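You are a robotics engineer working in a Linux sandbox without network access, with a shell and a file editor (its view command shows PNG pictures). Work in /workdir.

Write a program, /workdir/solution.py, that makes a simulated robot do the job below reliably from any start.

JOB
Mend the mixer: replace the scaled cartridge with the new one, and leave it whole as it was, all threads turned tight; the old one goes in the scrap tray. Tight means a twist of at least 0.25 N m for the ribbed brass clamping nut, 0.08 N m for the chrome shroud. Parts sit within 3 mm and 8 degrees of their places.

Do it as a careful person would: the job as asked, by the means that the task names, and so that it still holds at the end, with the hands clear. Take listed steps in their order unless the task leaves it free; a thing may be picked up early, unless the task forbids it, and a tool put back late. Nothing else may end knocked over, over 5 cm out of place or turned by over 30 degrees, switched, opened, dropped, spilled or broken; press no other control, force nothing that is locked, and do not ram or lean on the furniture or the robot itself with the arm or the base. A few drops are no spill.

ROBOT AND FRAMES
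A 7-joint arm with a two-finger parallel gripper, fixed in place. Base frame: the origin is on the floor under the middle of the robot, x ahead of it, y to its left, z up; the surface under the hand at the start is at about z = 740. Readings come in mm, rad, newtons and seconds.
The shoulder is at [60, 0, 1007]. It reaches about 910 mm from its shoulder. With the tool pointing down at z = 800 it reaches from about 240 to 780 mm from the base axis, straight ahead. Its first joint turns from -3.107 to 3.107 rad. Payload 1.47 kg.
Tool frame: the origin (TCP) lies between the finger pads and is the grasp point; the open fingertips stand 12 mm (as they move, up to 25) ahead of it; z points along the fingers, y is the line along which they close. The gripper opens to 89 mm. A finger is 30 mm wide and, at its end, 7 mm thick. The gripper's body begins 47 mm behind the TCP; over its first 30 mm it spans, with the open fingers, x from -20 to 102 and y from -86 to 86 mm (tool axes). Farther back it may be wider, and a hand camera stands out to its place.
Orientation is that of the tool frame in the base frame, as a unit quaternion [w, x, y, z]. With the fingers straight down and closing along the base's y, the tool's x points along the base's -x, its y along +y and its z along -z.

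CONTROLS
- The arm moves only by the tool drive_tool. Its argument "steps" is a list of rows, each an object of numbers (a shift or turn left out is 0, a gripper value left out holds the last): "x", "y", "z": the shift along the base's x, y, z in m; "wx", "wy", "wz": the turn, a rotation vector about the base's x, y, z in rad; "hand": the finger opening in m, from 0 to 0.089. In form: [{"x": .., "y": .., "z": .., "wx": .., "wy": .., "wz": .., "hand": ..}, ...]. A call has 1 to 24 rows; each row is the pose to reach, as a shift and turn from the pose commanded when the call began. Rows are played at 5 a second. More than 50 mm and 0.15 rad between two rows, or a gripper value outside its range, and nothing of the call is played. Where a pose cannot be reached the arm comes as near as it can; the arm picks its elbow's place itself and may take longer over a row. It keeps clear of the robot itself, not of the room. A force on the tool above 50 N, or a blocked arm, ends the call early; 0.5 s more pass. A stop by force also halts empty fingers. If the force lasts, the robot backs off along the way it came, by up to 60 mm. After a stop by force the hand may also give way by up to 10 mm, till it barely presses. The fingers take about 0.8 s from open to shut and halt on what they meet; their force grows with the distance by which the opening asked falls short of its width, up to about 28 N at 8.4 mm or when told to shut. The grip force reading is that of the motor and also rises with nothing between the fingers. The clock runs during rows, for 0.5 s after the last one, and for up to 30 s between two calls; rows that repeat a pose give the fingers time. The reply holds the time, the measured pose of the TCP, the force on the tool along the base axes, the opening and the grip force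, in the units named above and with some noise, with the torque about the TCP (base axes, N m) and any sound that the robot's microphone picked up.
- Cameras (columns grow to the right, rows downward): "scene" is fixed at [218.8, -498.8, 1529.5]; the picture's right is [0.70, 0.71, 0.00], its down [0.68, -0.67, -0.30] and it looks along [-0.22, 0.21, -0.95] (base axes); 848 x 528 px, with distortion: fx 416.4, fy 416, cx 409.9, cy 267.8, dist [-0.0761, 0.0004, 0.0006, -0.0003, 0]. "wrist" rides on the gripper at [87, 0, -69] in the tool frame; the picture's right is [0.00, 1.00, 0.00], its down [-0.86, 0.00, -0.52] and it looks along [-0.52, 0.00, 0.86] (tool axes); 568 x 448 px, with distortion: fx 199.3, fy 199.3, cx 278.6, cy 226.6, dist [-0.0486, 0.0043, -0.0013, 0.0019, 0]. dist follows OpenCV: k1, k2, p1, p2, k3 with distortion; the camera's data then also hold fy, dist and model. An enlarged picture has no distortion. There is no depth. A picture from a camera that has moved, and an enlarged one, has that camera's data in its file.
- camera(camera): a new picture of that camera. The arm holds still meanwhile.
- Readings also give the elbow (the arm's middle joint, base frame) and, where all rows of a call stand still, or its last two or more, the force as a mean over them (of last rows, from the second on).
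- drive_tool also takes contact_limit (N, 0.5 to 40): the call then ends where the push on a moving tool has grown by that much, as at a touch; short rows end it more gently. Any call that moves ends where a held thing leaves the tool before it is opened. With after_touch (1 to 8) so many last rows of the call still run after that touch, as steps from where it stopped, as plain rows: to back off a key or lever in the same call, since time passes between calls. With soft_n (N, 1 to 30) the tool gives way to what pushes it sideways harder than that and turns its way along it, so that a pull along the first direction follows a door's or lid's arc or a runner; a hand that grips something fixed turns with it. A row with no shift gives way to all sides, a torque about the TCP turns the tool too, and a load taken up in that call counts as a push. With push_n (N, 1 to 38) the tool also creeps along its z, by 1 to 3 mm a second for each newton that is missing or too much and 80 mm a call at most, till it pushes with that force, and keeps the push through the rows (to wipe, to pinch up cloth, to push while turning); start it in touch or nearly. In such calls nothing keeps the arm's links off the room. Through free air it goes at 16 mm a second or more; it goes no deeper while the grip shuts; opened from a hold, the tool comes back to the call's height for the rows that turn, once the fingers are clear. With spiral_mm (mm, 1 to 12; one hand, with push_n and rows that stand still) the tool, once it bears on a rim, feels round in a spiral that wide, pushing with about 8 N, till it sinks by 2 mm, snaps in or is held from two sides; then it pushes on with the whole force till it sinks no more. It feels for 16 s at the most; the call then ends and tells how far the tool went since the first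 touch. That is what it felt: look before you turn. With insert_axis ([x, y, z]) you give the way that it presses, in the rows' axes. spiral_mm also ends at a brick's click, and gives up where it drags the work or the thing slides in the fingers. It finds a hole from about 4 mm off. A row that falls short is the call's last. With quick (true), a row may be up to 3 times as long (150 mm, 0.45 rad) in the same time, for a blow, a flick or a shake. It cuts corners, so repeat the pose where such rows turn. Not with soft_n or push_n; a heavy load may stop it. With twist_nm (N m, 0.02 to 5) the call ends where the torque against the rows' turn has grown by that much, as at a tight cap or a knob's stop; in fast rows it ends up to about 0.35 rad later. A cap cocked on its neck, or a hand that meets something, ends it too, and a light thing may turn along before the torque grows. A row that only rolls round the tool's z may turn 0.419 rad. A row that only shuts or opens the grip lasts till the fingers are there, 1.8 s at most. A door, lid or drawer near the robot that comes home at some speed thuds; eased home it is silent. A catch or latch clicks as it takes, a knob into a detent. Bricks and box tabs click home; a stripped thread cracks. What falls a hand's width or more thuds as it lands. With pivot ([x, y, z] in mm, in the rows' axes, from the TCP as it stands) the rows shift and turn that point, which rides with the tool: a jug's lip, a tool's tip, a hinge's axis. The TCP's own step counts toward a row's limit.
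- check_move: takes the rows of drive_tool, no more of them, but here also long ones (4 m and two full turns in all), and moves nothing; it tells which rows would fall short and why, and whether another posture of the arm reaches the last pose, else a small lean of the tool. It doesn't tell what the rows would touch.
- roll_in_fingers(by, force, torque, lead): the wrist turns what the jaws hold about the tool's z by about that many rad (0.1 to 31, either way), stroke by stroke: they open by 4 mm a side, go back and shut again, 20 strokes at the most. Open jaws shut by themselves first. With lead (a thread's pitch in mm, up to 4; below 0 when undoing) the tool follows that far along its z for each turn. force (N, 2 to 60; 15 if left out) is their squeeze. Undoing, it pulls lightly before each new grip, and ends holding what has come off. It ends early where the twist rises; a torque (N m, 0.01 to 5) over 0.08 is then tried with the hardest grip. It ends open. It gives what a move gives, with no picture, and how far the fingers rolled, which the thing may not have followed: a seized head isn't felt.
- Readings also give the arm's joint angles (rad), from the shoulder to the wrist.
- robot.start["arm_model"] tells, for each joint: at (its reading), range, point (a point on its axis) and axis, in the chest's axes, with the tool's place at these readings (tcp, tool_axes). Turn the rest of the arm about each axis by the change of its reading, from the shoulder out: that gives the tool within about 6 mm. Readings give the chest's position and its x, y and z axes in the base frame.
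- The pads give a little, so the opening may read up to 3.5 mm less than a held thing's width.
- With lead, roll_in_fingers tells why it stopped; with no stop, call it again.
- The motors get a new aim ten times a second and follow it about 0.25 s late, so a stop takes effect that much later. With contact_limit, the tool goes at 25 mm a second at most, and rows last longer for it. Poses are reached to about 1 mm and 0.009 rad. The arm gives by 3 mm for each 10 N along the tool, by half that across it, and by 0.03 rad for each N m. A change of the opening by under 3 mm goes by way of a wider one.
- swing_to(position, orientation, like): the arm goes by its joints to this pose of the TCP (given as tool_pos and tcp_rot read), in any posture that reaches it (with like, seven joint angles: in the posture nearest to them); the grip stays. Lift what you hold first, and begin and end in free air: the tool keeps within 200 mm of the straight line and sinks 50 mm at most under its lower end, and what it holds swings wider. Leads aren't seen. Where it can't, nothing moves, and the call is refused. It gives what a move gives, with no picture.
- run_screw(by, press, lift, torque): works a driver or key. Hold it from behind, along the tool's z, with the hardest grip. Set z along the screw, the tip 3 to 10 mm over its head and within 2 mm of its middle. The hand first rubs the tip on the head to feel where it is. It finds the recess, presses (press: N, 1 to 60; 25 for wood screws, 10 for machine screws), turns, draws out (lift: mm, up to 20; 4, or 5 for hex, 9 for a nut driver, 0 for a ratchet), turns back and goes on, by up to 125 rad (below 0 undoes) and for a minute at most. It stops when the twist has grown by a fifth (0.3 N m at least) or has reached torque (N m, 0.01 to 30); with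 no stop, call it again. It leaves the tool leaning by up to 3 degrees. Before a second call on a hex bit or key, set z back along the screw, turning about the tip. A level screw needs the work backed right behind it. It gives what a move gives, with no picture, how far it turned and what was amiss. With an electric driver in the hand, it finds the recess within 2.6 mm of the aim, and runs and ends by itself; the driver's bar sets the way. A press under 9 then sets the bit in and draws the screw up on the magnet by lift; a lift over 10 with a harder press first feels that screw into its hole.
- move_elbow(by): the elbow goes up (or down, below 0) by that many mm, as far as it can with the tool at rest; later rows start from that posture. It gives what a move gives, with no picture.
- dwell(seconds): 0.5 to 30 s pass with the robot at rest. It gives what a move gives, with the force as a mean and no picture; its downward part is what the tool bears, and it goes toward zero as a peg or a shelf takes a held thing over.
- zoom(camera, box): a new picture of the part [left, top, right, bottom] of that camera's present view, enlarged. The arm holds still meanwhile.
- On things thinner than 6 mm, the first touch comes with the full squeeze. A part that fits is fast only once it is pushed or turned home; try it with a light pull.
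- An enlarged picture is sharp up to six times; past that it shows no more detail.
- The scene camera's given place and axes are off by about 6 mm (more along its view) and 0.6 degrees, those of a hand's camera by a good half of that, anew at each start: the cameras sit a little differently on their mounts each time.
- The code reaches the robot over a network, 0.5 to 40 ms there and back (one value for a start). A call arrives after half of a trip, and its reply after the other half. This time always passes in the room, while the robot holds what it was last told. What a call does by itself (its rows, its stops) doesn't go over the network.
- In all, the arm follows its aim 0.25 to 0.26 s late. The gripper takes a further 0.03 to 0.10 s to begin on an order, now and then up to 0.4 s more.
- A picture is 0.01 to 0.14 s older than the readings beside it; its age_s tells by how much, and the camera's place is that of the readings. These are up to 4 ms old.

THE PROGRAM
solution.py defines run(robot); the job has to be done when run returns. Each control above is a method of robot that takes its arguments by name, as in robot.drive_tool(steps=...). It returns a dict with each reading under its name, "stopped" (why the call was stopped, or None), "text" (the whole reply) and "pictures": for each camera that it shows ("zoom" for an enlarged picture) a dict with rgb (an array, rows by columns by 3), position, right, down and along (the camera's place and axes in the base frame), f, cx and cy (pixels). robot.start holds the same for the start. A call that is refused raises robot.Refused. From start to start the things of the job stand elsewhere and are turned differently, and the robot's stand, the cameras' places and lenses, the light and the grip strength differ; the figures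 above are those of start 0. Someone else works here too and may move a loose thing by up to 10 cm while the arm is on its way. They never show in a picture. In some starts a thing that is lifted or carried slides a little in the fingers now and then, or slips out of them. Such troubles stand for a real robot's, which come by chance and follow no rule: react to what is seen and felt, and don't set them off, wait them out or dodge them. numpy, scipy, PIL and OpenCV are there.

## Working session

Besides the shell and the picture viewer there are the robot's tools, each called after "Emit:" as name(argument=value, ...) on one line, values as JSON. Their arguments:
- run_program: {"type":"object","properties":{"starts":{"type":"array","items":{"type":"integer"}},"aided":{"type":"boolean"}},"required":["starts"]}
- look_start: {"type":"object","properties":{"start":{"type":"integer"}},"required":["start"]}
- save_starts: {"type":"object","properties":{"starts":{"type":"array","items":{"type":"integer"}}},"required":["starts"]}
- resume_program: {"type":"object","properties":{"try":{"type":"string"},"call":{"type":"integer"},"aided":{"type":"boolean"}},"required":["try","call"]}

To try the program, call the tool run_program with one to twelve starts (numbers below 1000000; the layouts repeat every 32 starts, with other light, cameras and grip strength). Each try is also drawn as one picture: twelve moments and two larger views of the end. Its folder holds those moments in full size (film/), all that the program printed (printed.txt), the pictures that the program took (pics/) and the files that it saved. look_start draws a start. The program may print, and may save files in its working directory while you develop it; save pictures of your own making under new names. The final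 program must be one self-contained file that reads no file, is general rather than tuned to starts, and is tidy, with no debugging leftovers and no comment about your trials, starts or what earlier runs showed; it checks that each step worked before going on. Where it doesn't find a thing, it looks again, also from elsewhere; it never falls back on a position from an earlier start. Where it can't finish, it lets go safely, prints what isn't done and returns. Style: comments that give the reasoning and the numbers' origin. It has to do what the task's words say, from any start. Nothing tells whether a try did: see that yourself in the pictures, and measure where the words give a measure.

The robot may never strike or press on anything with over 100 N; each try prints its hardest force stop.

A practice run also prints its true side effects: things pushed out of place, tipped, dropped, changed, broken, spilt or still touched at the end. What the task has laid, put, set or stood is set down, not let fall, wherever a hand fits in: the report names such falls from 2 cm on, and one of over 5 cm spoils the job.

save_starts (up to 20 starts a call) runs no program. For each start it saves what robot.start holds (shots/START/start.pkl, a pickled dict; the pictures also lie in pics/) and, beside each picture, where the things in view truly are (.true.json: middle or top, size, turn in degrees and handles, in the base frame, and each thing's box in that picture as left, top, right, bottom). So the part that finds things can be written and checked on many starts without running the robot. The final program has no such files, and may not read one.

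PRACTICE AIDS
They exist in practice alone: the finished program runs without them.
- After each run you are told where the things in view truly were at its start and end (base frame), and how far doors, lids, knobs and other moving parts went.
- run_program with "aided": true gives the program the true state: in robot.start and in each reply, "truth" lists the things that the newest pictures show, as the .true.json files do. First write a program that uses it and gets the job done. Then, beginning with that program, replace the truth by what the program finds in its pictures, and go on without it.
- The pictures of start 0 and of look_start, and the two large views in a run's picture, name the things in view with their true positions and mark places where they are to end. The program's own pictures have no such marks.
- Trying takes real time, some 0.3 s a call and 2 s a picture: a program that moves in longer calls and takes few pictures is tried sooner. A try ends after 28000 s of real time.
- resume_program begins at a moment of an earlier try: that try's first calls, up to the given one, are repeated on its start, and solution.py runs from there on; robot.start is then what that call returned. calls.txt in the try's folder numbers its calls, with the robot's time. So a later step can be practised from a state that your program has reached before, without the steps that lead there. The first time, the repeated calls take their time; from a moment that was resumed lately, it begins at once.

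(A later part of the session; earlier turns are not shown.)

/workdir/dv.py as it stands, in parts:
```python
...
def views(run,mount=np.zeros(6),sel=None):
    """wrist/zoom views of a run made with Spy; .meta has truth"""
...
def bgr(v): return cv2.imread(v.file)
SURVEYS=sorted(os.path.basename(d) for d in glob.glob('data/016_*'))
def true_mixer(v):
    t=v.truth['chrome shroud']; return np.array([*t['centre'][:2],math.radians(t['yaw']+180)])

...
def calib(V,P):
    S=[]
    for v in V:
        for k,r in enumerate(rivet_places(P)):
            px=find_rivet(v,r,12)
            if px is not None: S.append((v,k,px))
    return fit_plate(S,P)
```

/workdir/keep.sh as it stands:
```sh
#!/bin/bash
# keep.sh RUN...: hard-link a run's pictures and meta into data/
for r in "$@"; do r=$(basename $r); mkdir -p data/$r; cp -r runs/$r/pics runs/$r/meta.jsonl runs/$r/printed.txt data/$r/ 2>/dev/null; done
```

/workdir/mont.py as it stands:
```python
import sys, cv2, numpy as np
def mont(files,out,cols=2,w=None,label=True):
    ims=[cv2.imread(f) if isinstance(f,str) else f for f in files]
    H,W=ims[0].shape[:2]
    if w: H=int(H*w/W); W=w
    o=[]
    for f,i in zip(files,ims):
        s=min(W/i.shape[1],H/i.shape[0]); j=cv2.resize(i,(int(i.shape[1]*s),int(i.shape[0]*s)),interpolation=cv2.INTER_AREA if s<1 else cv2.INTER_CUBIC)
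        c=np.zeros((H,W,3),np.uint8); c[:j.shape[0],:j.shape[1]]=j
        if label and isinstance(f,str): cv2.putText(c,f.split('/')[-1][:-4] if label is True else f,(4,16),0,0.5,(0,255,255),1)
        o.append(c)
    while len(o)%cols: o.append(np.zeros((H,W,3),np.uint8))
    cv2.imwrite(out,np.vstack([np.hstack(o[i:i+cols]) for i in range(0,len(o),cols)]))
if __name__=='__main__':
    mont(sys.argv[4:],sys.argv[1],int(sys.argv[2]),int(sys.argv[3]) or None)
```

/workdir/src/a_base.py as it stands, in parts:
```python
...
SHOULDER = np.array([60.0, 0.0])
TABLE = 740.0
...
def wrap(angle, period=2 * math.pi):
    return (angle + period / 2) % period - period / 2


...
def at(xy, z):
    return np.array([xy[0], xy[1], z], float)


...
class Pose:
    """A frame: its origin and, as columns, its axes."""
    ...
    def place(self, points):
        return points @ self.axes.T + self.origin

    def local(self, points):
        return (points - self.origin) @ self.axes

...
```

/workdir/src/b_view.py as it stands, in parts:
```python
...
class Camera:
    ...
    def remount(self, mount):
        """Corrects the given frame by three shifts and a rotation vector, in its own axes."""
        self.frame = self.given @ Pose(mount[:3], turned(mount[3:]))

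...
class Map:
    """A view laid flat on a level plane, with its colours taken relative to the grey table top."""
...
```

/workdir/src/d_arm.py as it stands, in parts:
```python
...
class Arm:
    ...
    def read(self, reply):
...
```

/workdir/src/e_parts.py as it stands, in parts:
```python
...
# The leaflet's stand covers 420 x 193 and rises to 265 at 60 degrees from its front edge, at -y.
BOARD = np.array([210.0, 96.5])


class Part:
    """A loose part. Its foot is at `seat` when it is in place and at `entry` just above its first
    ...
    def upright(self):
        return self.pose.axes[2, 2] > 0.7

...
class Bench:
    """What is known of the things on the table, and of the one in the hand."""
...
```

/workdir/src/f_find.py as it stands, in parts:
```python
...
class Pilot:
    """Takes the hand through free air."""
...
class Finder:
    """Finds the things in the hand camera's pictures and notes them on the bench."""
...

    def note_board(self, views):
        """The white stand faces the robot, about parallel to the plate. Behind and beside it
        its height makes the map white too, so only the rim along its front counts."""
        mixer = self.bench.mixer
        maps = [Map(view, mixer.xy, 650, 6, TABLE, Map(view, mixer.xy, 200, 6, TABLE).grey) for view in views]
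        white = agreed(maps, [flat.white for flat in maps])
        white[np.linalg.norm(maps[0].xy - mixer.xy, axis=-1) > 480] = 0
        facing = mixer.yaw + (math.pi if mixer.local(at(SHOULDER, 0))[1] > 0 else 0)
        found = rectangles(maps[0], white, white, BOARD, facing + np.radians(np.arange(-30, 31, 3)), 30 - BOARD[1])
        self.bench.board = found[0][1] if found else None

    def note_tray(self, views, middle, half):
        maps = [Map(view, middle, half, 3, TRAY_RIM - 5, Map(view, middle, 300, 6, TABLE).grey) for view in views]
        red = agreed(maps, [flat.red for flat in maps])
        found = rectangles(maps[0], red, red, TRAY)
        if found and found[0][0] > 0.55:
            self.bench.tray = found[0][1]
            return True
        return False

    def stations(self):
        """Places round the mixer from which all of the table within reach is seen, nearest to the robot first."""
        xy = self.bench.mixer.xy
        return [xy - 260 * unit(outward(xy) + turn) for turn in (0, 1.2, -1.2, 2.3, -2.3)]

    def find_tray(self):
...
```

View /workdir/runs/021_start3/film.png

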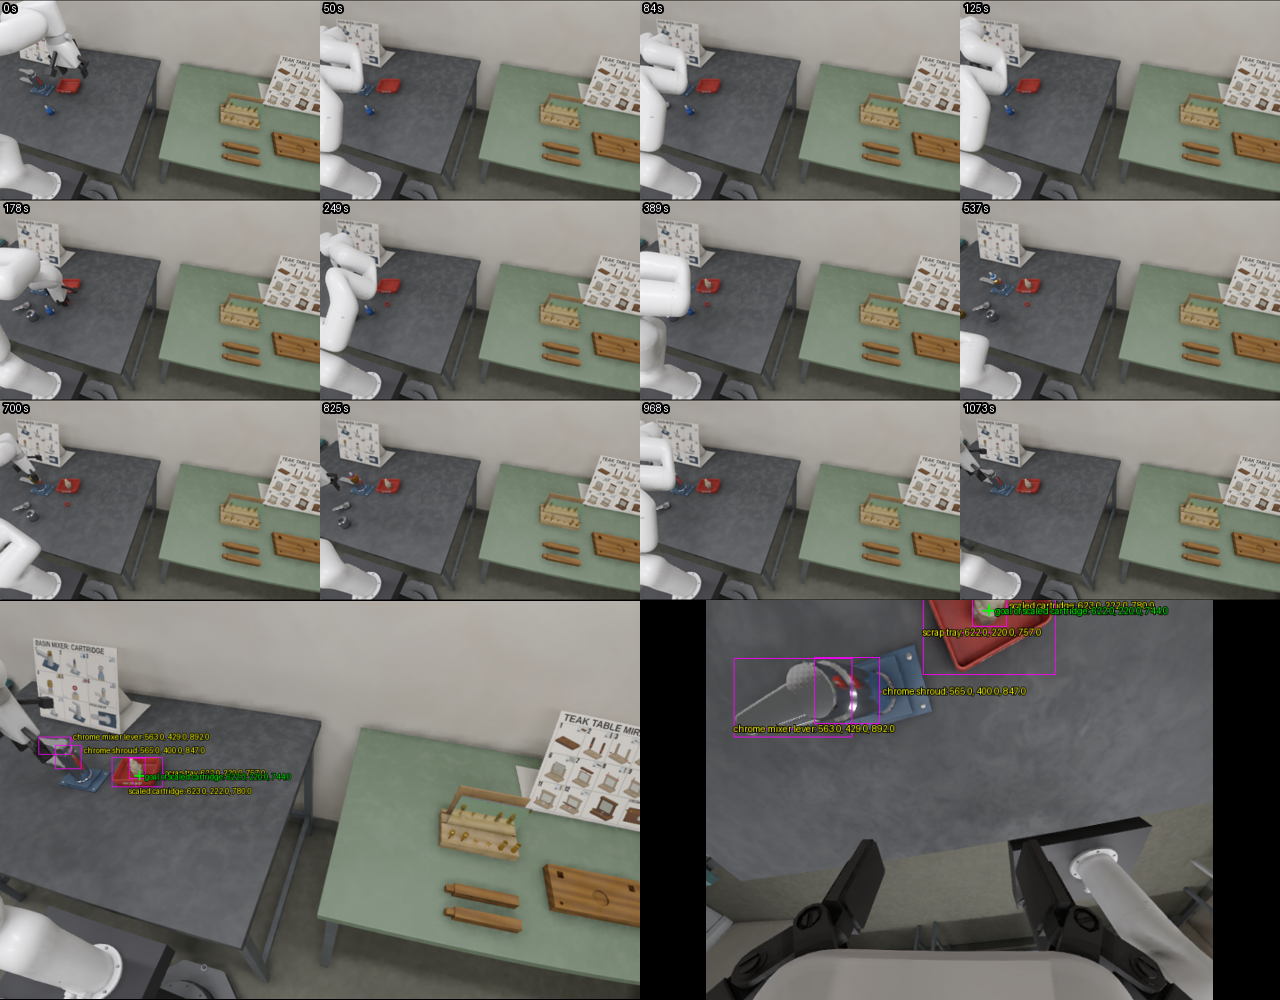

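```bash
cd /workdir && ./keep.sh runs/021_start3; cut -c1-200 runs/021_start3/printed.txt | head -190
```

```text
   0.0 #0    survey 
  29.6 #16     = candidates [array([412., 219.])] cpu 0.2
  29.6 #16   = survey mixer [564.9 400.3] 90.0 mount [ 1.8 -2.2  0.5] tray [621.9 217.3] new [412.3 218.6] board [898.9 596.3] err [-0.1  0.3] 0.0 cpu 8.7
  29.6 #16   take_off lever True
  52.1 #28     = pick op 43.3 tool [564.3 400.3 900.6] tilt 0 roll -0.55 cpu 0.1
  54.7 #30     = look_in_hand 0.55 grip [ 0.1  0.4 24.8] [565.1 399.7 911.8] yaw 89.9 tilt 0.0 | err [ 0.2 -0.7 -0.7] ttilt 3 dyaw -0.1 cpu 0.4
  54.7 #30     park 
  67.3 #35         feel [ -0.  -0. -22.] -> True went [  0.7  -0.1 -11.6] F [0.  0.2 0.8]
  70.7 #37       = set_down [414.7 399.9 764.8] tilt 0 cpu 0.1
  70.7 #37   take_off shroud True
  90.0 #50     = pick op 54.0 tool [564.9 399.9 860.7] tilt 0 roll -0.68 cpu 0.3
  90.0 #50     unscrew shroud
  99.7 #57       = regrip op 52.8 F [ 0.2 -0.1 -0.1] cpu 0.0
 104.4 #59       turn 5.00 went 4.71 Tz -0.03 F [-1.1  0.2 -6. ] 
 113.7 #64       = regrip op 53.9 F [-0.1  0.2  0.1] cpu 0.0
 118.4 #66       turn 5.00 went 4.72 Tz 0.01 F [-0.3 -0.4 -0.4] 
 125.2 #70     = look_in_hand 0.68 grip [ 1.7 -0.3 38.9] [563.8 399.5 912.5] yaw 16.7 tilt 1.6 | err [-0.5 -0.2  0.6] ttilt 1 cpu 0.4
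 125.2 #70     park 
 138.2 #75         feel [ -0.  -0. -22.] -> True went [  0.2  -0.7 -11.2] F [ 0.  -0.1 -0.6]
 141.3 #77       = set_down [355.6 300.  779. ] tilt 2 cpu 0.1
 141.3 #77   take_off stop ring True
 160.6 #91     = pick op 33.7 tool [565.5 400.3 888.2] tilt 0 roll -0.72 cpu 0.2
 163.6 #93     = look_in_hand 0.66 grip [ 0.2 -0.3 25.4] [565.  399.7 910.7] yaw 90.0 tilt 0.0 | err [-0.  -0.3  0.2] ttilt 0 cpu 0.3
 163.6 #93     park 
 180.2 #99         feel [ -0.  -0. -22.] -> True went [  0.6   0.7 -11.3] F [ 0.   0.7 -0.5]
 183.5 #101      = set_down [494.8 160.3 765.4] tilt 0 cpu 0.2
 183.5 #101  take_off clamping nut True
 202.9 #114    = pick op 47.5 tool [565.2 400.  861.7] tilt 0 roll 1.81 cpu 0.3
 202.9 #114    unscrew clamping nut
 211.3 #121      = regrip op 47.4 F [0.3 0.  0.4] cpu 0.0
 215.9 #123      turn 5.00 went 4.73 Tz -0.02 F [ 1.9 -1.4 -3.3] 
 228.3 #131      = regrip op 47.8 F [ 0.2 -0.   0.4] cpu 0.0
 232.9 #133      turn 5.00 went 4.73 Tz 0.01 F [-1.5 -0.7 -3.1] 
 244.3 #140      = regrip op 46.9 F [0.1 0.3 0.2] cpu 0.0
 249.0 #142      turn 5.00 went 4.73 Tz 0.04 F [-1.   0.1 -3.2] 
 261.9 #150      = regrip op 48.3 F [-0.1  1.5  0.8] cpu 0.0
 266.6 #152      turn 5.00 went 4.73 Tz 0.02 F [-0.1  0.2 -0.7] 
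 273.0 #156    = look_in_hand 0.75 grip [ 0.7 -0.4 28.1] [564.4 400.5 915.3] yaw 16.4 tilt 0.1 | err [ 0.4 -0.5 -0.2] ttilt 0 cpu 0.6
 273.0 #156    park 
 283.4 #159        feel [ -0.  -0. -22.] -> True went [ -0.2   0.9 -12.3] F [-0.3 -0.1  0.6]
 286.9 #161      = set_down [315.7 520.1 768.2] tilt 0 cpu 0.1
 286.9 #161  take_off slip washer True
 306.1 #174    = pick op 34.1 tool [565.  399.9 879.5] tilt 0 roll -0.68 cpu 0.5
 309.4 #176    = look_in_hand 0.77 grip [ 0.4 -0.2 25.6] [564.6 400.5 910.8] yaw 90.0 tilt 0.0 | err [-0.4  0.5  0.5] ttilt 0 cpu 0.4
 309.4 #176    park 
 322.1 #181        feel [ -0.  -0. -22.] -> True went [  0.2   0.1 -12. ] F [-0.8 -0.7  0.7]
 325.4 #183      = set_down [295.4 380.1 765.7] tilt 0 cpu 0.1
 325.4 #183  scrap scaled cartridge True
 343.5 #195    = pick op 23.5 tool [564.8 400.5 881. ] tilt 0 roll -0.69 cpu 0.4
 351.8 #198    = find_tray [622.9 221.3] true [622.0, 220.0, 744.0] cpu 1.7
 351.8 #199    = look_in_hand 0.66 grip [-0.9 -0.3 59.2] [555.2 192.3 900.8] yaw 103.7 tilt 1.3 | err [0.6 1.  1.2] ttilt 0 dyaw 0.7 cpu 0.5
 361.7 #202      feel [ -0.  -0. -22.] -> True went [  0.2   0.3 -10.3] F [ 0.9 -0.3  0.3]
 364.6 #204    = set_down [622.6 220.9 803.3] tilt 1 cpu 0.0
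 364.6 #204  scrap scaled cartridge False
 364.6 #204    find scaled cartridge
 378.7 #210      = note scaled cartridge 0.70 [623.5 221.  744.1] yaw 102.5 tilt 0.1 | err [ 0.2  0.4 -0.4] ttilt 0 dyaw -0.5 cpu 0.0
 378.7 #210  put_on new cartridge True
 378.7 #210    find new cartridge
 398.5 #216      = note new cartridge 0.78 [414.4 219.6 740. ] yaw -44.8 tilt 0.0 | err [ 0.5 -0.5 -0.5] ttilt 0 dyaw 0.2 cpu 0.0
 398.5 #216    = in_place False cpu 0.0
 425.2 #228    = pick op 23.8 tool [414.3 219.6 800.4] tilt 0 roll 1.83 cpu 0.3
 429.7 #229    insert 
 438.4 #232      = look_in_hand 0.59 grip [ 0.  -0.3 59.4] [564.3 399.1 910.9] yaw 178.2 tilt 0.2 | err [-0.3 -0.9  0.4] ttilt 0 dyaw -1.8 cpu 0.3
 457.9 #244      feel [ -0.   -0.  -23.1] -> True went [ -0.3  -0.2 -18.2] F [ 0.3 -1.4  0.1]
 459.0 #245    = insert [564.9 400.4 820.7] yaw -179.9 tilt 0.1 | err [-0.7 -0.6  0.2] ttilt 0 dyaw -1.9 cpu 0.5
 462.7 #247  put_on new cartridge False
 462.7 #247    find new cartridge
 473.6 #253      = note new cartridge 0.65 [564.2 400.9 820.5] yaw -177.2 tilt 0.0 | err [-0.3 -0.2 -0. ] ttilt 0 dyaw 0.8 cpu 0.0
 473.6 #253    = in_place True cpu 0.0
 473.6 #253  put_on slip washer True
 473.6 #253    find slip washer
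 483.2 #257      = note slip washer 0.88 [295.5 380.8 739.6] yaw 140.6 tilt 0.5 | err [-0.5 -0.1  0.3] ttilt 0 cpu 0.0
 483.2 #257    = in_place False cpu 0.0
 500.7 #268    = pick op 34.3 tool [296.  380.9 764.9] tilt 0 roll -1.46 cpu 0.3
 505.3 #269    insert 
 510.8 #273      = look_in_hand 0.73 grip [ 0.1 -0.3 25. ] [565.5 400.6 912. ] yaw 90.0 tilt 0.2 | err [-0.5  0.6 -0.3] ttilt 0 cpu 0.2
 524.0 #281      feel [ -0.   -0.  -21.1] -> True went [  0.1   0.3 -17.2] F [-0.2 -0.4  1. ]
 524.0 #281    = insert [565.  400.7 853.9] yaw 90.0 tilt 0.2 | err [ 0.   0.7 -0.4] ttilt 0 cpu 0.3
 526.9 #283  put_on slip washer False
 526.9 #283    find slip washer
 533.1 #287      = note slip washer 0.85 [565.2 400.6 853.8] yaw 90.0 tilt 0.0 | err [0.2 0.6 0.5] ttilt 0 cpu 0.0
 533.1 #287    = in_place True cpu 0.0
 533.1 #287  put_on clamping nut True
 533.1 #287    find clamping nut
 541.0 #291      = note clamping nut 0.81 [314.7 521.1 740. ] yaw -31.9 tilt 0.0 | err [-0.3  0.1  0.5] ttilt 0 cpu 0.0
 541.0 #291    = in_place False cpu 0.0
 560.8 #302    = pick op 46.7 tool [314.  521.2 771.1] tilt 0 roll -1.69 cpu 0.2
 565.3 #303    insert 
 577.2 #308      = look_in_hand 0.79 grip [-0.6 -0.3 30.8] [565.5 400.3 911.3] yaw 90.0 tilt 0.0 | err [ 0.5  0.3 -0.2] ttilt 0 cpu 0.5
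 594.3 #319      feel [ -0.   -0.  -14.9] -> True went [-0.1 -0.4 -6.1] F [ 0.8 -0.8 -0.2]
 594.3 #319    = insert [565.2 400.4 834.8] yaw 90.0 tilt 0.1 | err [0.2 0.4 0.3] ttilt 0 cpu 0.7
 594.3 #319    screw_down clamping nut
 604.6 #326      = regrip op 47.3 F [ 0.1 -0.1 -0. ] cpu 0.0
 610.1 #328      turn -2.50 went -2.36 Tz 0.02 F [-0.3 -0.2  3.9] 
 614.5 #329      turn -2.50 went -2.43 Tz 0.02 F [ 0.  -0.1  2.4] 
 625.0 #336      = regrip op 47.1 F [ 0.1  0.1 -0.1] cpu 0.0
 630.5 #338      turn -2.50 went -2.36 Tz 0.04 F [-3.5 -1.6  4.8] 
 634.8 #339      turn -2.50 went -2.43 Tz 0.02 F [-0.6  0.8  2.4] 
 645.4 #346      = regrip op 47.6 F [0.1 0.3 0.4] cpu 0.0
 650.8 #348      turn -2.50 went -2.37 Tz 0.02 F [-0.3 -0.   0.3] 
 655.2 #349      turn -2.50 went -2.43 Tz -0.04 F [ 0.1  2.4 -0.1] 
 665.7 #356      = regrip op 47.5 F [-0.1  0.2  0.4] cpu 0.0
 671.2 #358      turn -2.50 went -2.38 Tz -0.02 F [3.1 1.9 0.1] 
 673.9 #359      turn -2.50 went -1.36 Tz 0.06 F [2.2 3.4 0.1] stopped in row 11: the torque grew by th
 673.9 #359      tighten clamping nut
 682.7 #366        = regrip op 48.2 F [-0.3 -0.2  1.4] cpu 0.0
 683.8 #367        turn -0.04 went -0.03 Tz 0.09 F [0.3 0.3 0.6] 
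 684.9 #368        turn -0.04 went -0.04 Tz -0.12 F [-0.  -0.3  0.5] 
 686.1 #369        turn -0.04 went -0.03 Tz 0.06 F [-0.2 -0.3  0.1] 
 687.2 #370        turn -0.04 went -0.04 Tz 0.08 F [ 0.3 -0.4  0.1] 
 688.3 #371        turn -0.04 went -0.03 Tz -0.18 F [-0.1  0.1  0.1] 
 689.5 #372        turn -0.04 went -0.03 Tz 0.27 F [-0.1 -0.2  0.2] 
 690.6 #373        turn -0.04 went -0.03 Tz 0.03 F [ 0.  -0.2 -0.2] 
 691.7 #374        turn -0.04 went -0.03 Tz 0.03 F [-0.1  0.1  0.2] 
 692.9 #375        turn -0.04 went -0.03 Tz 0.49 F [-0.1 -0.4  0.2] 
 694.0 #376        turn -0.04 went -0.03 Tz 0.06 F [-1.7 -1.6  0.6] 
 695.1 #377        turn -0.04 went -0.04 Tz 0.12 F [2.6 0.4 0.1] 
 696.3 #378        turn -0.04 went -0.03 Tz 0.33 F [-0.3 -0.3  0.2] 
 697.4 #379        turn -0.04 went -0.04 Tz 0.02 F [-1.2 -0.1  0.1] 
 698.6 #380        turn -0.04 went -0.03 Tz -0.11 F [-1.1 -0.5 -0.2] 
 699.7 #381        turn -0.04 went -0.03 Tz 0.12 F [-0.3  0.3 -0.2] 
 700.8 #382        turn -0.04 went -0.04 Tz -0.16 F [0.1 0.1 0. ] 
 702.0 #383        turn -0.04 went -0.03 Tz 0.15 F [-2.1 -0.7  2.5] 
 703.1 #384        turn -0.04 went -0.04 Tz 0.61 F [-3.4 -2.   2.7] 
 704.2 #385        turn -0.04 went -0.03 Tz 0.28 F [-3.3 -1.7  3.2] 
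 704.2 #385      = tighten True cpu 0.1
 707.7 #387  put_on clamping nut False
 707.7 #387    find clamping nut
 713.7 #391      = note clamping nut 0.77 [564.9 400.4 830.3] yaw 90.0 tilt 0.0 | err [-0.1  0.4  0.8] ttilt 0 cpu 0.0
 713.7 #391    = in_place True cpu 0.0
 713.7 #391  put_on stop ring True
 713.7 #391    find stop ring
 721.4 #395      = note stop ring 0.85 [494.9 160.8 740. ] yaw -78.0 tilt 0.0 | err [-0.1  0.8  0.5] ttilt 0 cpu 0.0
 721.4 #395    = in_place False cpu 0.0
 739.2 #406    = pick op 33.7 tool [495.6 161.7 766. ] tilt 0 roll -0.47 cpu 0.3
 743.7 #407    insert 
 753.3 #412      = look_in_hand 0.74 grip [-0.7 -0.2 25.9] [564.5 399.3 911.3] yaw 90.0 tilt 0.2 | err [ 0.5 -0.8 -0.2] ttilt 0 cpu 0.3
 769.5 #423      feel [ -0.   -0.  -13.5] -> True went [ 0.5  0.3 -9.3] F [ 0.3 -0.2  1. ]
 769.5 #423    = insert [565.7 400.5 863.2] yaw 90.0 tilt 0.2 | err [ 0.7 -0.6  0.7] ttilt 0 cpu 0.4
 772.3 #425  put_on stop ring False
 772.3 #425    find stop ring
 780.4 #429      = note stop ring 0.73 [565.7 400.8 863. ] yaw 90.0 tilt 0.0 | err [ 0.7 -0.2  0.5] ttilt 0 cpu 0.0
 780.4 #429    = in_place True cpu 0.0
 780.4 #429  put_on shroud True
 780.4 #429    find shroud
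 788.3 #433      = note shroud 0.42 [356.1 300.5 740. ] yaw -50.0 tilt 0.0 | err [ 51.1 -17.5   0.1] ttilt 0 cpu 0.0
 788.3 #433    = in_place False cpu 0.0
 803.9 #442      feel [ -0.6   0.2 -66.7] -> True went [  0.4   0.6 -42.3] F [ 0.5 -0.3  0.5]
shroud: the fingers met something on their way to the shroud
 803.9 #442  free_hand 
 807.6 #444  put_on shroud False
 807.6 #444    find shroud
 813.8 #448      = note shroud 0.11 [329.9 313.8 766.1] yaw 160.4 tilt 90.0 | err [ 50.4 -13.3  -0.9] ttilt 0 cpu 0.0
 829.2 #454      = candidates [array([306., 318.]), array([597., 544.]), array([624., 545.]), array([-38., 169.])] cpu 0.2
 836.7 #458      = note shroud 0.73 [304.8 318.  740. ] yaw -50.0 tilt 0.0 | err [-0.2 -0.   0.1] ttilt 0 cpu 0.0
 836.7 #458    = in_place False cpu 0.0
 856.1 #469    = pick op 54.1 tool [305.4 317.7 780.4] tilt 0 roll 0.02 cpu 0.2
 860.7 #470    insert 
 868.8 #474      = look_in_hand 0.73 grip [ 0.7 -0.3 39.7] [564.1 400.8 911.6] yaw 90.0 tilt 1.0 | err [-0.5 -0.4  0.7] ttilt 0 cpu 0.6
 881.2 #482      feel [-0. -0. -8.] -> True went [ 0.   0.1 -3.5] F [-0.5 -0.1  0.4]
 887.4 #487      feel [-0. -0. -8.] -> True went [ 0.2 -0.3 -2.8] F [-0.2  0.1  0.1]
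 893.5 #492      feel [-0. -0. -8.] -> True went [ 0.2  0.1 -1.6] F [ 0.3 -0.6  1.1]
 899.8 #497      feel [-0. -0. -8.] -> True went [ 0.   0.1 -2.8] F [0.  1.2 0. ]
 907.2 #500      feel [ -0.  -0. -41.] -> True went [ -0.4   0.6 -34.3] F [-0.4 -0.2 -0.3]
 907.2 #500    = insert [563.7 400.3 823.2] yaw 90.0 tilt 0.2 | err [-1.4  0.3  0.3] ttilt 0 cpu 0.7
 907.2 #500    screw_down shroud
 916.9 #508      = regrip op 53.5 F [-0.1 -0.1  0.2] cpu 0.0
 922.3 #510      turn -2.50 went -2.37 Tz 0.03 F [3.  3.8 1.7] 
 926.6 #511      turn -2.50 went -2.33 Tz 0.00 F [-0.1  1.4  3.9] 
 934.0 #515      = regrip op 53.3 F [-0.1  0.1 -0.2] cpu 0.0
 939.5 #517      turn -2.50 went -2.37 Tz 0.01 F [ 0.3 -0.2  2.9] 
 942.8 #518      turn -2.50 went -1.69 Tz -0.13 F [0.3 1.3 0.3] stopped in row 14: the torque grew by th
 942.8 #518      tighten shroud
 951.7 #525        = regrip op 53.6 F [-0.3  1.6  1.1] cpu 0.0
 952.9 #526        turn -0.04 went -0.03 Tz 0.12 F [-0.6  2.2  2.2] 
 954.0 #527        turn -0.04 went -0.03 Tz 0.13 F [-2.3  0.2  3.5] 
 955.1 #528        turn -0.04 went -0.03 Tz 0.15 F [-0.5  1.4  3. ] 
 956.2 #529        turn -0.04 went -0.03 Tz 0.14 F [-3.3 -0.1  3.5] 
 957.4 #530        turn -0.04 went -0.03 Tz 0.40 F [-2.9 -0.6  3.3] 
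 957.4 #530      = tighten True cpu 0.0
 960.9 #532  put_on shroud False
 960.9 #532    find shroud
 967.9 #536      = note shroud 0.62 [564.9 400.3 820.5] yaw 90.0 tilt 0.0 | err [-0.1  0.3  0.6] ttilt 0 cpu 0.0
 967.9 #536    = in_place True cpu 0.0
 967.9 #536  put_on lever True
 967.9 #536    find lever
 978.0 #542      = note lever 0.67 [416.1 400.9 740. ] yaw 138.7 tilt 0.0 | err [ 0.6  0.7 -1.5] ttilt 0 dyaw 0.7 cpu 0.0
 978.0 #542    = in_place False cpu 0.0
1005.7 #554    = pick op 43.4 tool [416.1 399.9 766. ] tilt 0 roll -1.05 cpu 0.1
1010.2 #555    insert 
```

```bash
cd /workdir && stat -c '%y %n' solution.py runs/021_start3/printed.txt runs/021_start3/pics/* | sed -n '1,4p;$p'; python3 - <<'EOF'
import json
for l in open('/workdir/runs/021_start3/meta.jsonl'):
    m=json.loads(l)
    s=' '.join(f"{t['name'][:12]}:{t['centre']} {t['yaw']} {t['tilt']}" for t in m['truth'] or [] if t['name'] in('ribbed brass clamping nut','new cartridge','chrome shroud') and m['n']>240)
    if s: print(m['n'],m['tag'],s)
EOF
sed -n 360,390p runs/021_start3/calls.txt | cut -c1-260; grep -n -i "nut" runs/019_start3/printed.txt | head -5; sed -n 1,60p runs/019_start16/printed.txt | cut -c1-200
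```

```text
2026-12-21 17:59:54.808244393 +0000 solution.py
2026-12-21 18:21:15.377553534 +0000 runs/021_start3/printed.txt
1970-01-01 00:00:00.000000000 +0000 runs/021_start3/pics/000_scene.json
1970-01-01 00:00:00.000000000 +0000 runs/021_start3/pics/000_scene.png
1970-01-01 00:00:00.000000000 +0000 runs/021_start3/pics/657_zoom.png
249 find new cartridge new cartridg:[563.0, 401.0, 856.0] -88.0 0 ribbed brass:[315.0, 521.0, 756.0] -73.0 0 chrome shrou:[356.0, 300.0, 767.0] 56.0 0
251 find new cartridge new cartridg:[563.0, 401.0, 856.0] -88.0 0 ribbed brass:[315.0, 521.0, 756.0] -73.0 0 chrome shrou:[356.0, 300.0, 767.0] 56.0 0
253 find new cartridge new cartridg:[563.0, 401.0, 856.0] -88.0 0 ribbed brass:[315.0, 521.0, 756.0] -73.0 0 chrome shrou:[356.0, 300.0, 767.0] 56.0 0
255 find slip washer new cartridg:[563.0, 401.0, 856.0] -88.0 0 ribbed brass:[315.0, 521.0, 756.0] -73.0 0 chrome shrou:[356.0, 300.0, 767.0] 56.0 0
257 find slip washer new cartridg:[563.0, 401.0, 856.0] -88.0 0 ribbed brass:[315.0, 521.0, 756.0] -73.0 0 chrome shrou:[356.0, 300.0, 767.0] 56.0 0
273 look_in_hand  new cartridg:[563.0, 401.0, 856.0] -88.0 0 ribbed brass:[315.0, 521.0, 756.0] -73.0 0 chrome shrou:[356.0, 300.0, 767.0] 56.0 0
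285 find slip washer new cartridg:[564.0, 400.0, 856.0] -88.0 0 ribbed brass:[315.0, 521.0, 756.0] -73.0 0 chrome shrou:[356.0, 300.0, 767.0] 56.0 0
287 find slip washer new cartridg:[564.0, 400.0, 856.0] -88.0 0 ribbed brass:[315.0, 521.0, 756.0] -73.0 0 chrome shrou:[356.0, 300.0, 767.0] 56.0 0
289 find clamping nut new cartridg:[564.0, 400.0, 856.0] -88.0 0 ribbed brass:[315.0, 521.0, 756.0] -73.0 0 chrome shrou:[356.0, 300.0, 767.0] 56.0 0
291 find clamping nut new cartridg:[564.0, 400.0, 856.0] -88.0 0 ribbed brass:[315.0, 521.0, 756.0] -73.0 0 chrome shrou:[356.0, 300.0, 767.0] 56.0 0
308 look_in_hand  new cartridg:[564.0, 400.0, 856.0] -88.0 0 ribbed brass:[565.0, 400.0, 928.0] 49.0 0 chrome shrou:[356.0, 300.0, 767.0] 56.0 0
389 find clamping nut new cartridg:[564.0, 400.0, 856.0] -88.0 0 ribbed brass:[565.0, 400.0, 846.0] 35.0 0 chrome shrou:[356.0, 300.0, 767.0] 56.0 0
391 find clamping nut new cartridg:[564.0, 400.0, 856.0] -88.0 0 ribbed brass:[565.0, 400.0, 846.0] 35.0 0 chrome shrou:[356.0, 300.0, 767.0] 56.0 0
393 find stop ring new cartridg:[564.0, 400.0, 856.0] -88.0 0 ribbed brass:[565.0, 400.0, 846.0] 35.0 0 chrome shrou:[356.0, 300.0, 767.0] 56.0 0
395 find stop ring new cartridg:[564.0, 400.0, 856.0] -88.0 0 ribbed brass:[565.0, 400.0, 846.0] 35.0 0 chrome shrou:[356.0, 300.0, 767.0] 56.0 0
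412 look_in_hand  new cartridg:[564.0, 400.0, 856.0] -88.0 0 ribbed brass:[565.0, 400.0, 846.0] 35.0 0 chrome shrou:[356.0, 300.0, 767.0] 56.0 0
427 find stop ring new cartridg:[564.0, 400.0, 856.0] -88.0 0 ribbed brass:[565.0, 400.0, 846.0] 35.0 0 chrome shrou:[356.0, 300.0, 767.0] 56.0 0
429 find stop ring new cartridg:[564.0, 400.0, 856.0] -88.0 0 ribbed brass:[565.0, 400.0, 846.0] 35.0 0 chrome shrou:[356.0, 300.0, 767.0] 56.0 0
431 find shroud new cartridg:[564.0, 400.0, 856.0] -88.0 0 ribbed brass:[565.0, 400.0, 846.0] 35.0 0 chrome shrou:[356.0, 300.0, 767.0] 56.0 0
433 find shroud new cartridg:[564.0, 400.0, 856.0] -88.0 0 ribbed brass:[565.0, 400.0, 846.0] 35.0 0 chrome shrou:[305.0, 318.0, 767.0] 55.0 0
446 find shroud new cartridg:[564.0, 400.0, 856.0] -88.0 0 ribbed brass:[565.0, 400.0, 846.0] 35.0 0 chrome shrou:[305.0, 318.0, 767.0] 55.0 0
448 find shroud new cartridg:[564.0, 400.0, 856.0] -88.0 0 ribbed brass:[565.0, 400.0, 846.0] 35.0 0 chrome shrou:[305.0, 318.0, 767.0] 55.0 0
450 find shroud new cartridg:[564.0, 400.0, 856.0] -88.0 0 ribbed brass:[565.0, 400.0, 846.0] 35.0 0 chrome shrou:[305.0, 318.0, 767.0] 55.0 0
452 find shroud new cartridg:[564.0, 400.0, 856.0] -88.0 0 chrome shrou:[305.0, 318.0, 767.0] 55.0 0
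454 find shroud new cartridg:[564.0, 400.0, 856.0] -88.0 0 ribbed brass:[565.0, 400.0, 846.0] 35.0 0 chrome shrou:[305.0, 318.0, 767.0] 55.0 0
456 find shroud new cartridg:[564.0, 400.0, 856.0] -88.0 0 ribbed brass:[565.0, 400.0, 846.0] 35.0 0 chrome shrou:[305.0, 318.0, 767.0] 55.0 0
458 find shroud new cartridg:[564.0, 400.0, 856.0] -88.0 0 ribbed brass:[565.0, 400.0, 846.0] 35.0 0 chrome shrou:[305.0, 318.0, 767.0] 55.0 0
474 look_in_hand  new cartridg:[564.0, 400.0, 856.0] -88.0 0 ribbed brass:[565.0, 400.0, 846.0] 35.0 0 chrome shrou:[565.0, 401.0, 938.0] -164.0 0
534 find shroud new cartridg:[564.0, 400.0, 856.0] -88.0 0 ribbed brass:[565.0, 400.0, 846.0] 35.0 0 chrome shrou:[565.0, 400.0, 847.0] 14.0 0
536 find shroud new cartridg:[564.0, 400.0, 856.0] -88.0 0 ribbed brass:[565.0, 400.0, 846.0] 35.0 0 chrome shrou:[565.0, 400.0, 847.0] 14.0 0
540 find lever new cartridg:[564.0, 400.0, 856.0] -88.0 0 ribbed brass:[565.0, 400.0, 846.0] 35.0 0 chrome shrou:[565.0, 400.0, 847.0] 14.0 0
542 find lever new cartridg:[564.0, 400.0, 856.0] -88.0 0 ribbed brass:[565.0, 400.0, 846.0] 35.0 0 chrome shrou:[565.0, 400.0, 847.0] 14.0 0
559 look_in_hand  new cartridg:[564.0, 400.0, 856.0] -88.0 0 ribbed brass:[565.0, 400.0, 846.0] 35.0 0 chrome shrou:[565.0, 400.0, 847.0] 14.0 0
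599 find lever new cartridg:[564.0, 400.0, 856.0] -88.0 0 ribbed brass:[565.0, 400.0, 846.0] 35.0 0 chrome shrou:[565.0, 400.0, 847.0] 14.0 0
601 find lever new cartridg:[564.0, 400.0, 856.0] -88.0 0 ribbed brass:[565.0, 400.0, 846.0] 35.0 0 chrome shrou:[565.0, 400.0, 847.0] 14.0 0
360 674.9 s drive_tool
361 676.6 s drive_tool
362 677.7 s drive_tool
363 678.9 s drive_tool
364 680.0 s drive_tool
365 681.1 s drive_tool
366 682.7 s drive_tool
367 683.8 s drive_tool
368 684.9 s drive_tool
369 686.1 s drive_tool
370 687.2 s drive_tool
371 688.3 s drive_tool
372 689.5 s drive_tool
373 690.6 s drive_tool
374 691.7 s drive_tool
375 692.9 s drive_tool
376 694.0 s drive_tool
377 695.1 s drive_tool
378 696.3 s drive_tool
379 697.4 s drive_tool
380 698.6 s drive_tool
381 699.7 s drive_tool
382 700.8 s drive_tool
383 702.0 s drive_tool
384 703.1 s drive_tool
385 704.2 s drive_tool
386 706.0 s drive_tool
387 707.7 s drive_tool
388 709.3 s drive_tool
389 709.3 s zoom
390 713.7 s drive_tool
  held t=18.7 p=[ 300.  -515.3  901.1] F=[ 0.2  0.  -0.3] T=-0.03 op=43.2  ([329.0, -515.0, 891.0], -180.0, 3)
  held t=24.5 p=[ 289.6 -387.7  780.4] F=[ 0.1 -0.  -1.1] T=0.01 op=43.2  ([319.0, -388.0, 770.0], 180.0, 3)
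  held t=41.7 p=[ 300.1 -515.2  860.7] F=[-0.2 -0.1 -0.2] T=0.01 op=68.8  ([300.0, -515.0, 847.0], 180.0, 0)
  held t=185.2 p=[ 299.8 -514.7  861.1] F=[0.3 0.1 0.1] T=-0.02 op=53.5  ([300.0, -515.0, 848.0], -106.0, 0)
chrome shroud break  0.00 0.00 0.01 0.00 0.00 -0.01 -0.02 -0.02 -0.04 -0.01 -0.02 0.02 -0.03 0.00 [-97 z848/861.6 F2.7 T0.00]
[-97 z848/861.6 F1.0 T-0.01][46 z848/862.0 F0.6 T-0.01][-171 z849/862.6 F-1.0 T-0.01] pull[-171 z849/862.6 F-4.2 T0.03]
[-171 z849/862.0 F-2.0 T0.00][-28 z849/862.7 F-2.6 T0.00][115 z851/863.6 F-0.6 T0.03] pull[115 z851/864.4 F-0.4 T0.02]
more [115 z853/866.4 F-0.8 T0.03]
  held t=240.5 p=[ 430.5 -373.5  795.7] F=[ 0.1 -0.1 -0.5] T=-0.01 op=53.2  ([431.0, -374.0, 782.0], -3.0, 0)
  held t=257.8 p=[ 300.5 -514.2  889.2] F=[-2.3 -0.4  0.1] T=-0.01 op=33.1  ([301.0, -515.0, 866.0], 180.0, 0)
  held t=264.5 p=[ 190.2 -325.1  781.8] F=[0.1 0.3 0.1] T=-0.01 op=33.1  ([190.0, -325.0, 759.0], 177.0, 0)
  held t=279.8 p=[ 300.  -514.5  861.5] F=[0.1 0.1 0.1] T=0.03 op=61.6  ([300.0, -515.0, 846.0], -180.0, 0)
```

```bash
cd /workdir
cat > t15.py <<'EOF'
from dv import *
ims=[]
for run in ['016_start23','016_start26','016_start4']:
    V=[v for v in views(run) if not v.zoomed][1:]
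    print(run,len(V),V[-1].truth.get('leaflet'))
    ims+=[bgr(v) for v in V[:5]]
mont(ims,'v/a.png',5,380)
EOF
python3 t15.py
```

```text
016_start23 5 {'name': 'leaflet', 'centre': [1087.0, -54.0, 873.0], 'size': [420.0, 193.0, 265.0], 'yaw': -152.0, 'tilt': 0, 'foot_top_z': [740.0, 1005.0]}
016_start26 5 {'name': 'leaflet', 'centre': [849.0, 700.0, 873.0], 'size': [420.0, 193.0, 265.0], 'yaw': -105.0, 'tilt': 0, 'foot_top_z': [740.0, 1005.0]}
016_start4 5 {'name': 'leaflet', 'centre': [648.0, -472.0, 873.0], 'size': [420.0, 193.0, 265.0], 'yaw': -138.0, 'tilt': 0, 'foot_top_z': [740.0, 1005.0]}
```

View /workdir/v/a.png

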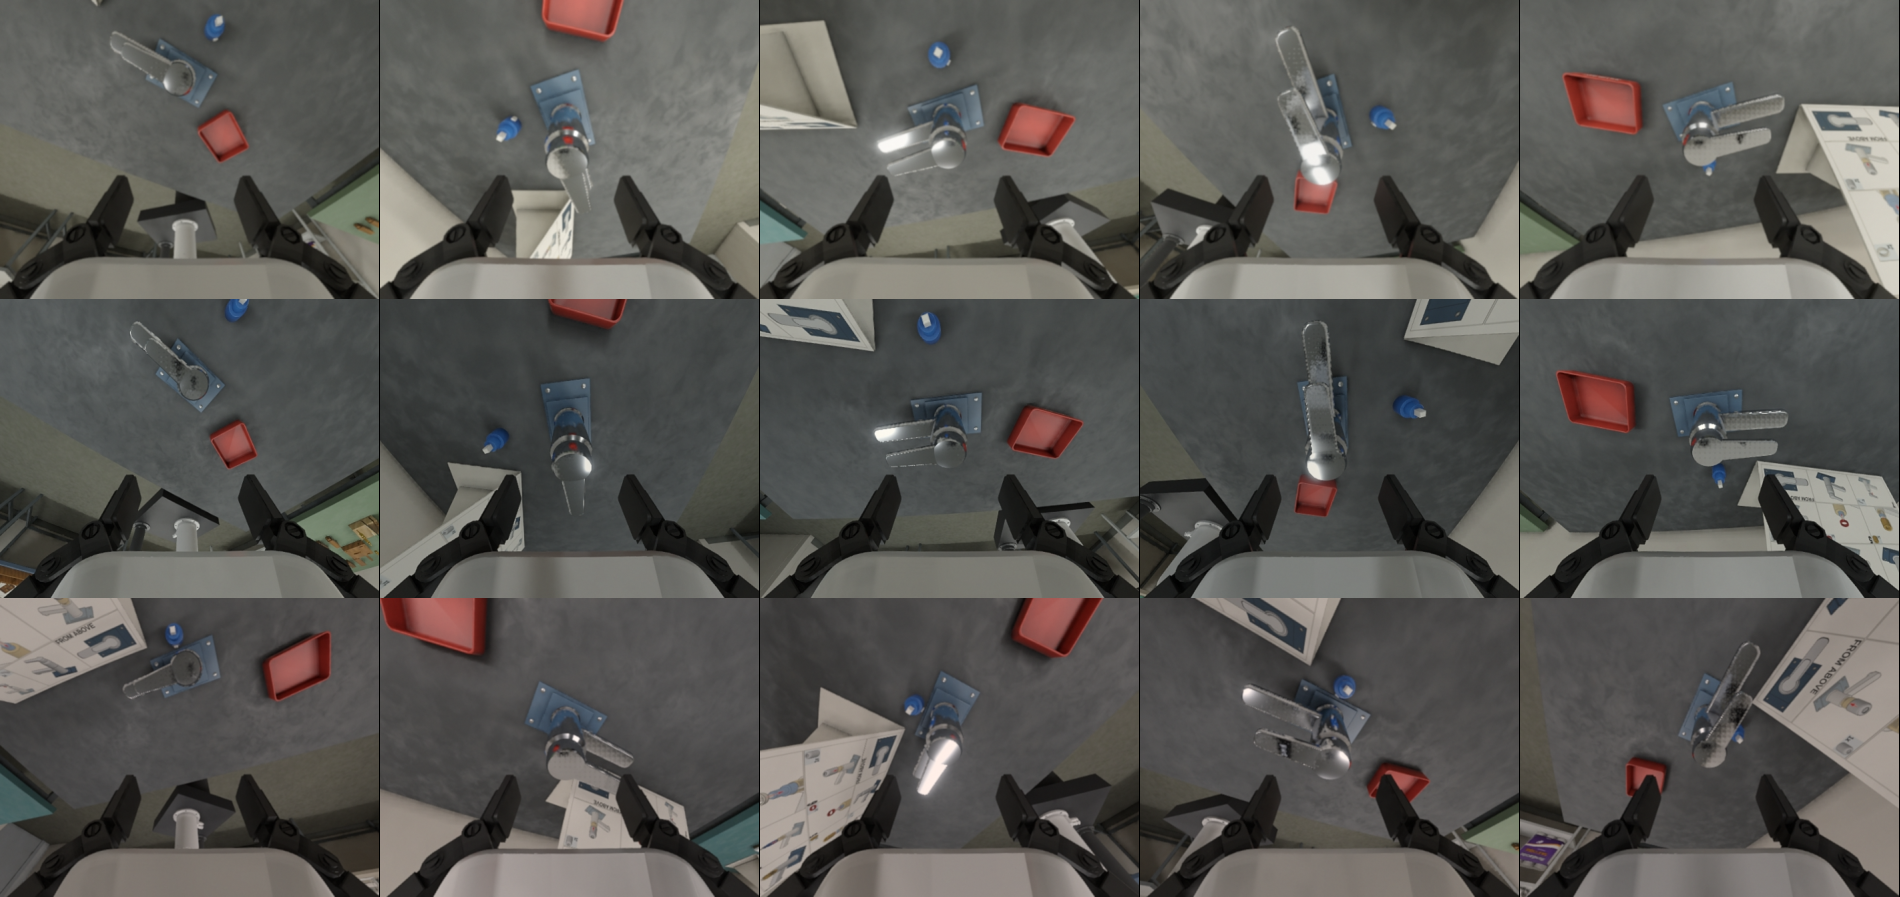

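```bash
cd /workdir && python3 - <<'EOF'
s=open('src/f_find.py').read()
a=s.index("    def note_board(self, views):"); b=s.index("    def note_tray(")
s=s[:a]+'''    def note_board(self, views):
        """The leaflet's stand is a white wedge that faces the robot, about parallel to the plate.
        It stands where, cast onto the table from each viewpoint, it covers most white and least bare table."""
        mixer, half, cell = self.bench.mixer, 450, 6
        maps = [Map(view, mixer.xy, half, cell, TABLE, Map(view, mixer.xy, 200, 6, TABLE).grey) for view in views]
        # Farther off the wall begins, which is white too.
        near = np.linalg.norm(maps[0].xy - mixer.xy, axis=-1) < half
        votes = [near * (1.0 * flat.white - (flat.bare & (flat.light < 0.2))) for flat in maps]

        def misfit(p):
            corners, total = Pose.upright(p[:2], TABLE, p[2]).place(WEDGE), 0.0
            for view, vote in zip(views, votes):
                eye = view.frame.origin
                cast = eye[:2] + (corners[:, :2] - eye[:2]) * (eye[2] - TABLE) / (eye[2] - corners[:, 2:])
                outline = cv2.convexHull(np.round((cast - mixer.xy + half) / cell).astype(np.int32))
                total -= cv2.mean(vote * cv2.fillConvexPoly(np.zeros_like(vote), outline, 1))[0]
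            return total

        facing = mixer.yaw + (math.pi if mixer.local(at(SHOULDER, 0))[1] > 0 else 0)
        bounds = [(v - 560, v + 560) for v in mixer.xy] + [(facing - 0.45, facing + 0.45)]
        fit = optimize.differential_evolution(misfit, bounds, popsize=20, maxiter=40, seed=0, polish=False)
        self.bench.board = Pose.upright(fit.x[:2], TABLE, fit.x[2]) if fit.fun < -0.005 else None
        self.dbg = fit.fun, fit.nfev

'''+s[b:]
open('src/f_find.py','w').write(s)
s=open('src/e_parts.py').read()
s=s.replace("BOARD = np.array([210.0, 96.5])\n","""BOARD = np.array([210.0, 96.5])
# Its corners up to a height of 180, which the camera always looks down on.
WEDGE = np.array([(x, y, z) for x in (-210, 210) for y, z in ((-96.5, 0), (96.5, 0), (7.5, 180), (69, 180))])
""")
open('src/e_parts.py','w').write(s)
EOF
cat > t16.py <<'EOF'
from dv import *
import time
class A: pass
for run in SURVEYS+['021_start3']:
    V=views(run,sel=lambda i,f,m:0<i<11); P=true_mixer(V[0]); T=V[-1].truth
    p,mount,off=calib([v for v in V if v.zoomed],P); V=[v for v in V if not v.zoomed]
    for v in V: v.remount(mount)
    b=Bench(); f=Finder(Pilot(A(),b)); b.mixer=Pose.upright(P[:2],740,P[2]); t0=time.time()
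    f.note_board(V)
    t=T.get('leaflet'); s=''
    if t and b.board:
        B=Pose.upright(t['centre'][:2],740,math.radians(t['yaw'])); c=np.array([210,-96.5,0])
        s=f'board {B.local(b.board.origin)[:2]} {math.degrees(wrap(b.board.yaw-B.yaw)):.0f} corner {b.board.place(c)-B.place(c)} {b.mixer.local(B.place(c))}'
    print(run,s or b.board.xy,f.dbg,f'{time.time()-t0:.1f}s')
EOF
python3 t16.py
```

```text
016_start10 board [-3.86  5.98] 1 corner [10.82  1.53  0.  ] [ 104.72 -157.85    0.  ] (np.float64(-0.06951449497829043), 1560) 0.8s
016_start18 [ 618.24 -857.87] (np.float64(-0.024516468575939653), 1380) 0.6s
016_start19 board [-9.21 14.41] -2 corner [ 5.86 13.41  0.  ] [ 163.49 -149.54    0.  ] (np.float64(-0.05004166483926144), 1320) 0.6s
016_start2 board [-2.16  9.54] -1 corner [ 5.23 -5.29  0.  ] [  43.54 -238.12    0.  ] (np.float64(-0.06955835270382878), 1620) 0.8s
016_start23 board [-118.54    2.66] -1 corner [105.76  56.23   0.  ] [208.52 -37.94   0.  ] (np.float64(-0.030174115170387265), 1620) 0.8s
016_start24 board [-2.24  1.4 ] -0 corner [1.61 2.06 0.  ] [ 30.13 -73.44   0.  ] (np.float64(-0.17437831674049384), 1380) 0.7s
016_start26 board [-6.46  5.85] -1 corner [4.82 6.84 0.  ] [ 122.13 -136.44    0.  ] (np.float64(-0.0348668918029911), 2460) 1.0s
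016_start3 board [-1.34  9.08] -0 corner [8.22 1.22 0.  ] [   7.24 -221.09    0.  ] (np.float64(-0.0734178325512039), 1380) 0.6s
016_start4 board [-2.27  5.48] 0 corner [ 5.44 -2.82  0.  ] [ 69.7  -69.42   0.  ] (np.float64(-0.17595719485987457), 1380) 0.6s
016_start5 board [1.15 6.34] -1 corner [3.39 1.01 0.  ] [  -0.11 -231.17    0.  ] (np.float64(-0.10898644796280865), 1500) 0.6s
021_start3 board [-2.92  7.15] 1 corner [9.51 1.24 0.  ] [   7.24 -221.09    0.  ] (np.float64(-0.06284812069646067), 1380) 0.7s
```

```bash
cd /workdir && cat > t17.py <<'EOF'
from dv import *
V=[v for v in views('016_start23') if not v.zoomed][1:]; P=true_mixer(V[0])
t=V[-1].truth['leaflet']; B=Pose.upright(t['centre'][:2],740,math.radians(t['yaw']))
ims=[]
for v in V:
    m=Map(v,P[:2],450,3,740,Map(v,P[:2],200,6,740).grey)
    im=np.clip(128+m.colour[...,::-1]*100,0,255).astype(np.uint8).copy()
    cv2.polylines(im,[((B.place(WEDGE[[0,1,5,4]])[:,:2]-P[:2]+450)/3).astype(np.int32)],True,(0,255,0))
    ims.append(im)
for v in V:
    m=Map(v,P[:2],450,3,740,Map(v,P[:2],200,6,740).grey)
    ims.append(np.dstack([m.white*255,(m.light>0.2)*255,(m.bare&(m.light<0.2))*255]).astype(np.uint8))
mont(ims,'v/a.png',5,301)
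EOF
python3 t17.py
```

```text
(no output)
```

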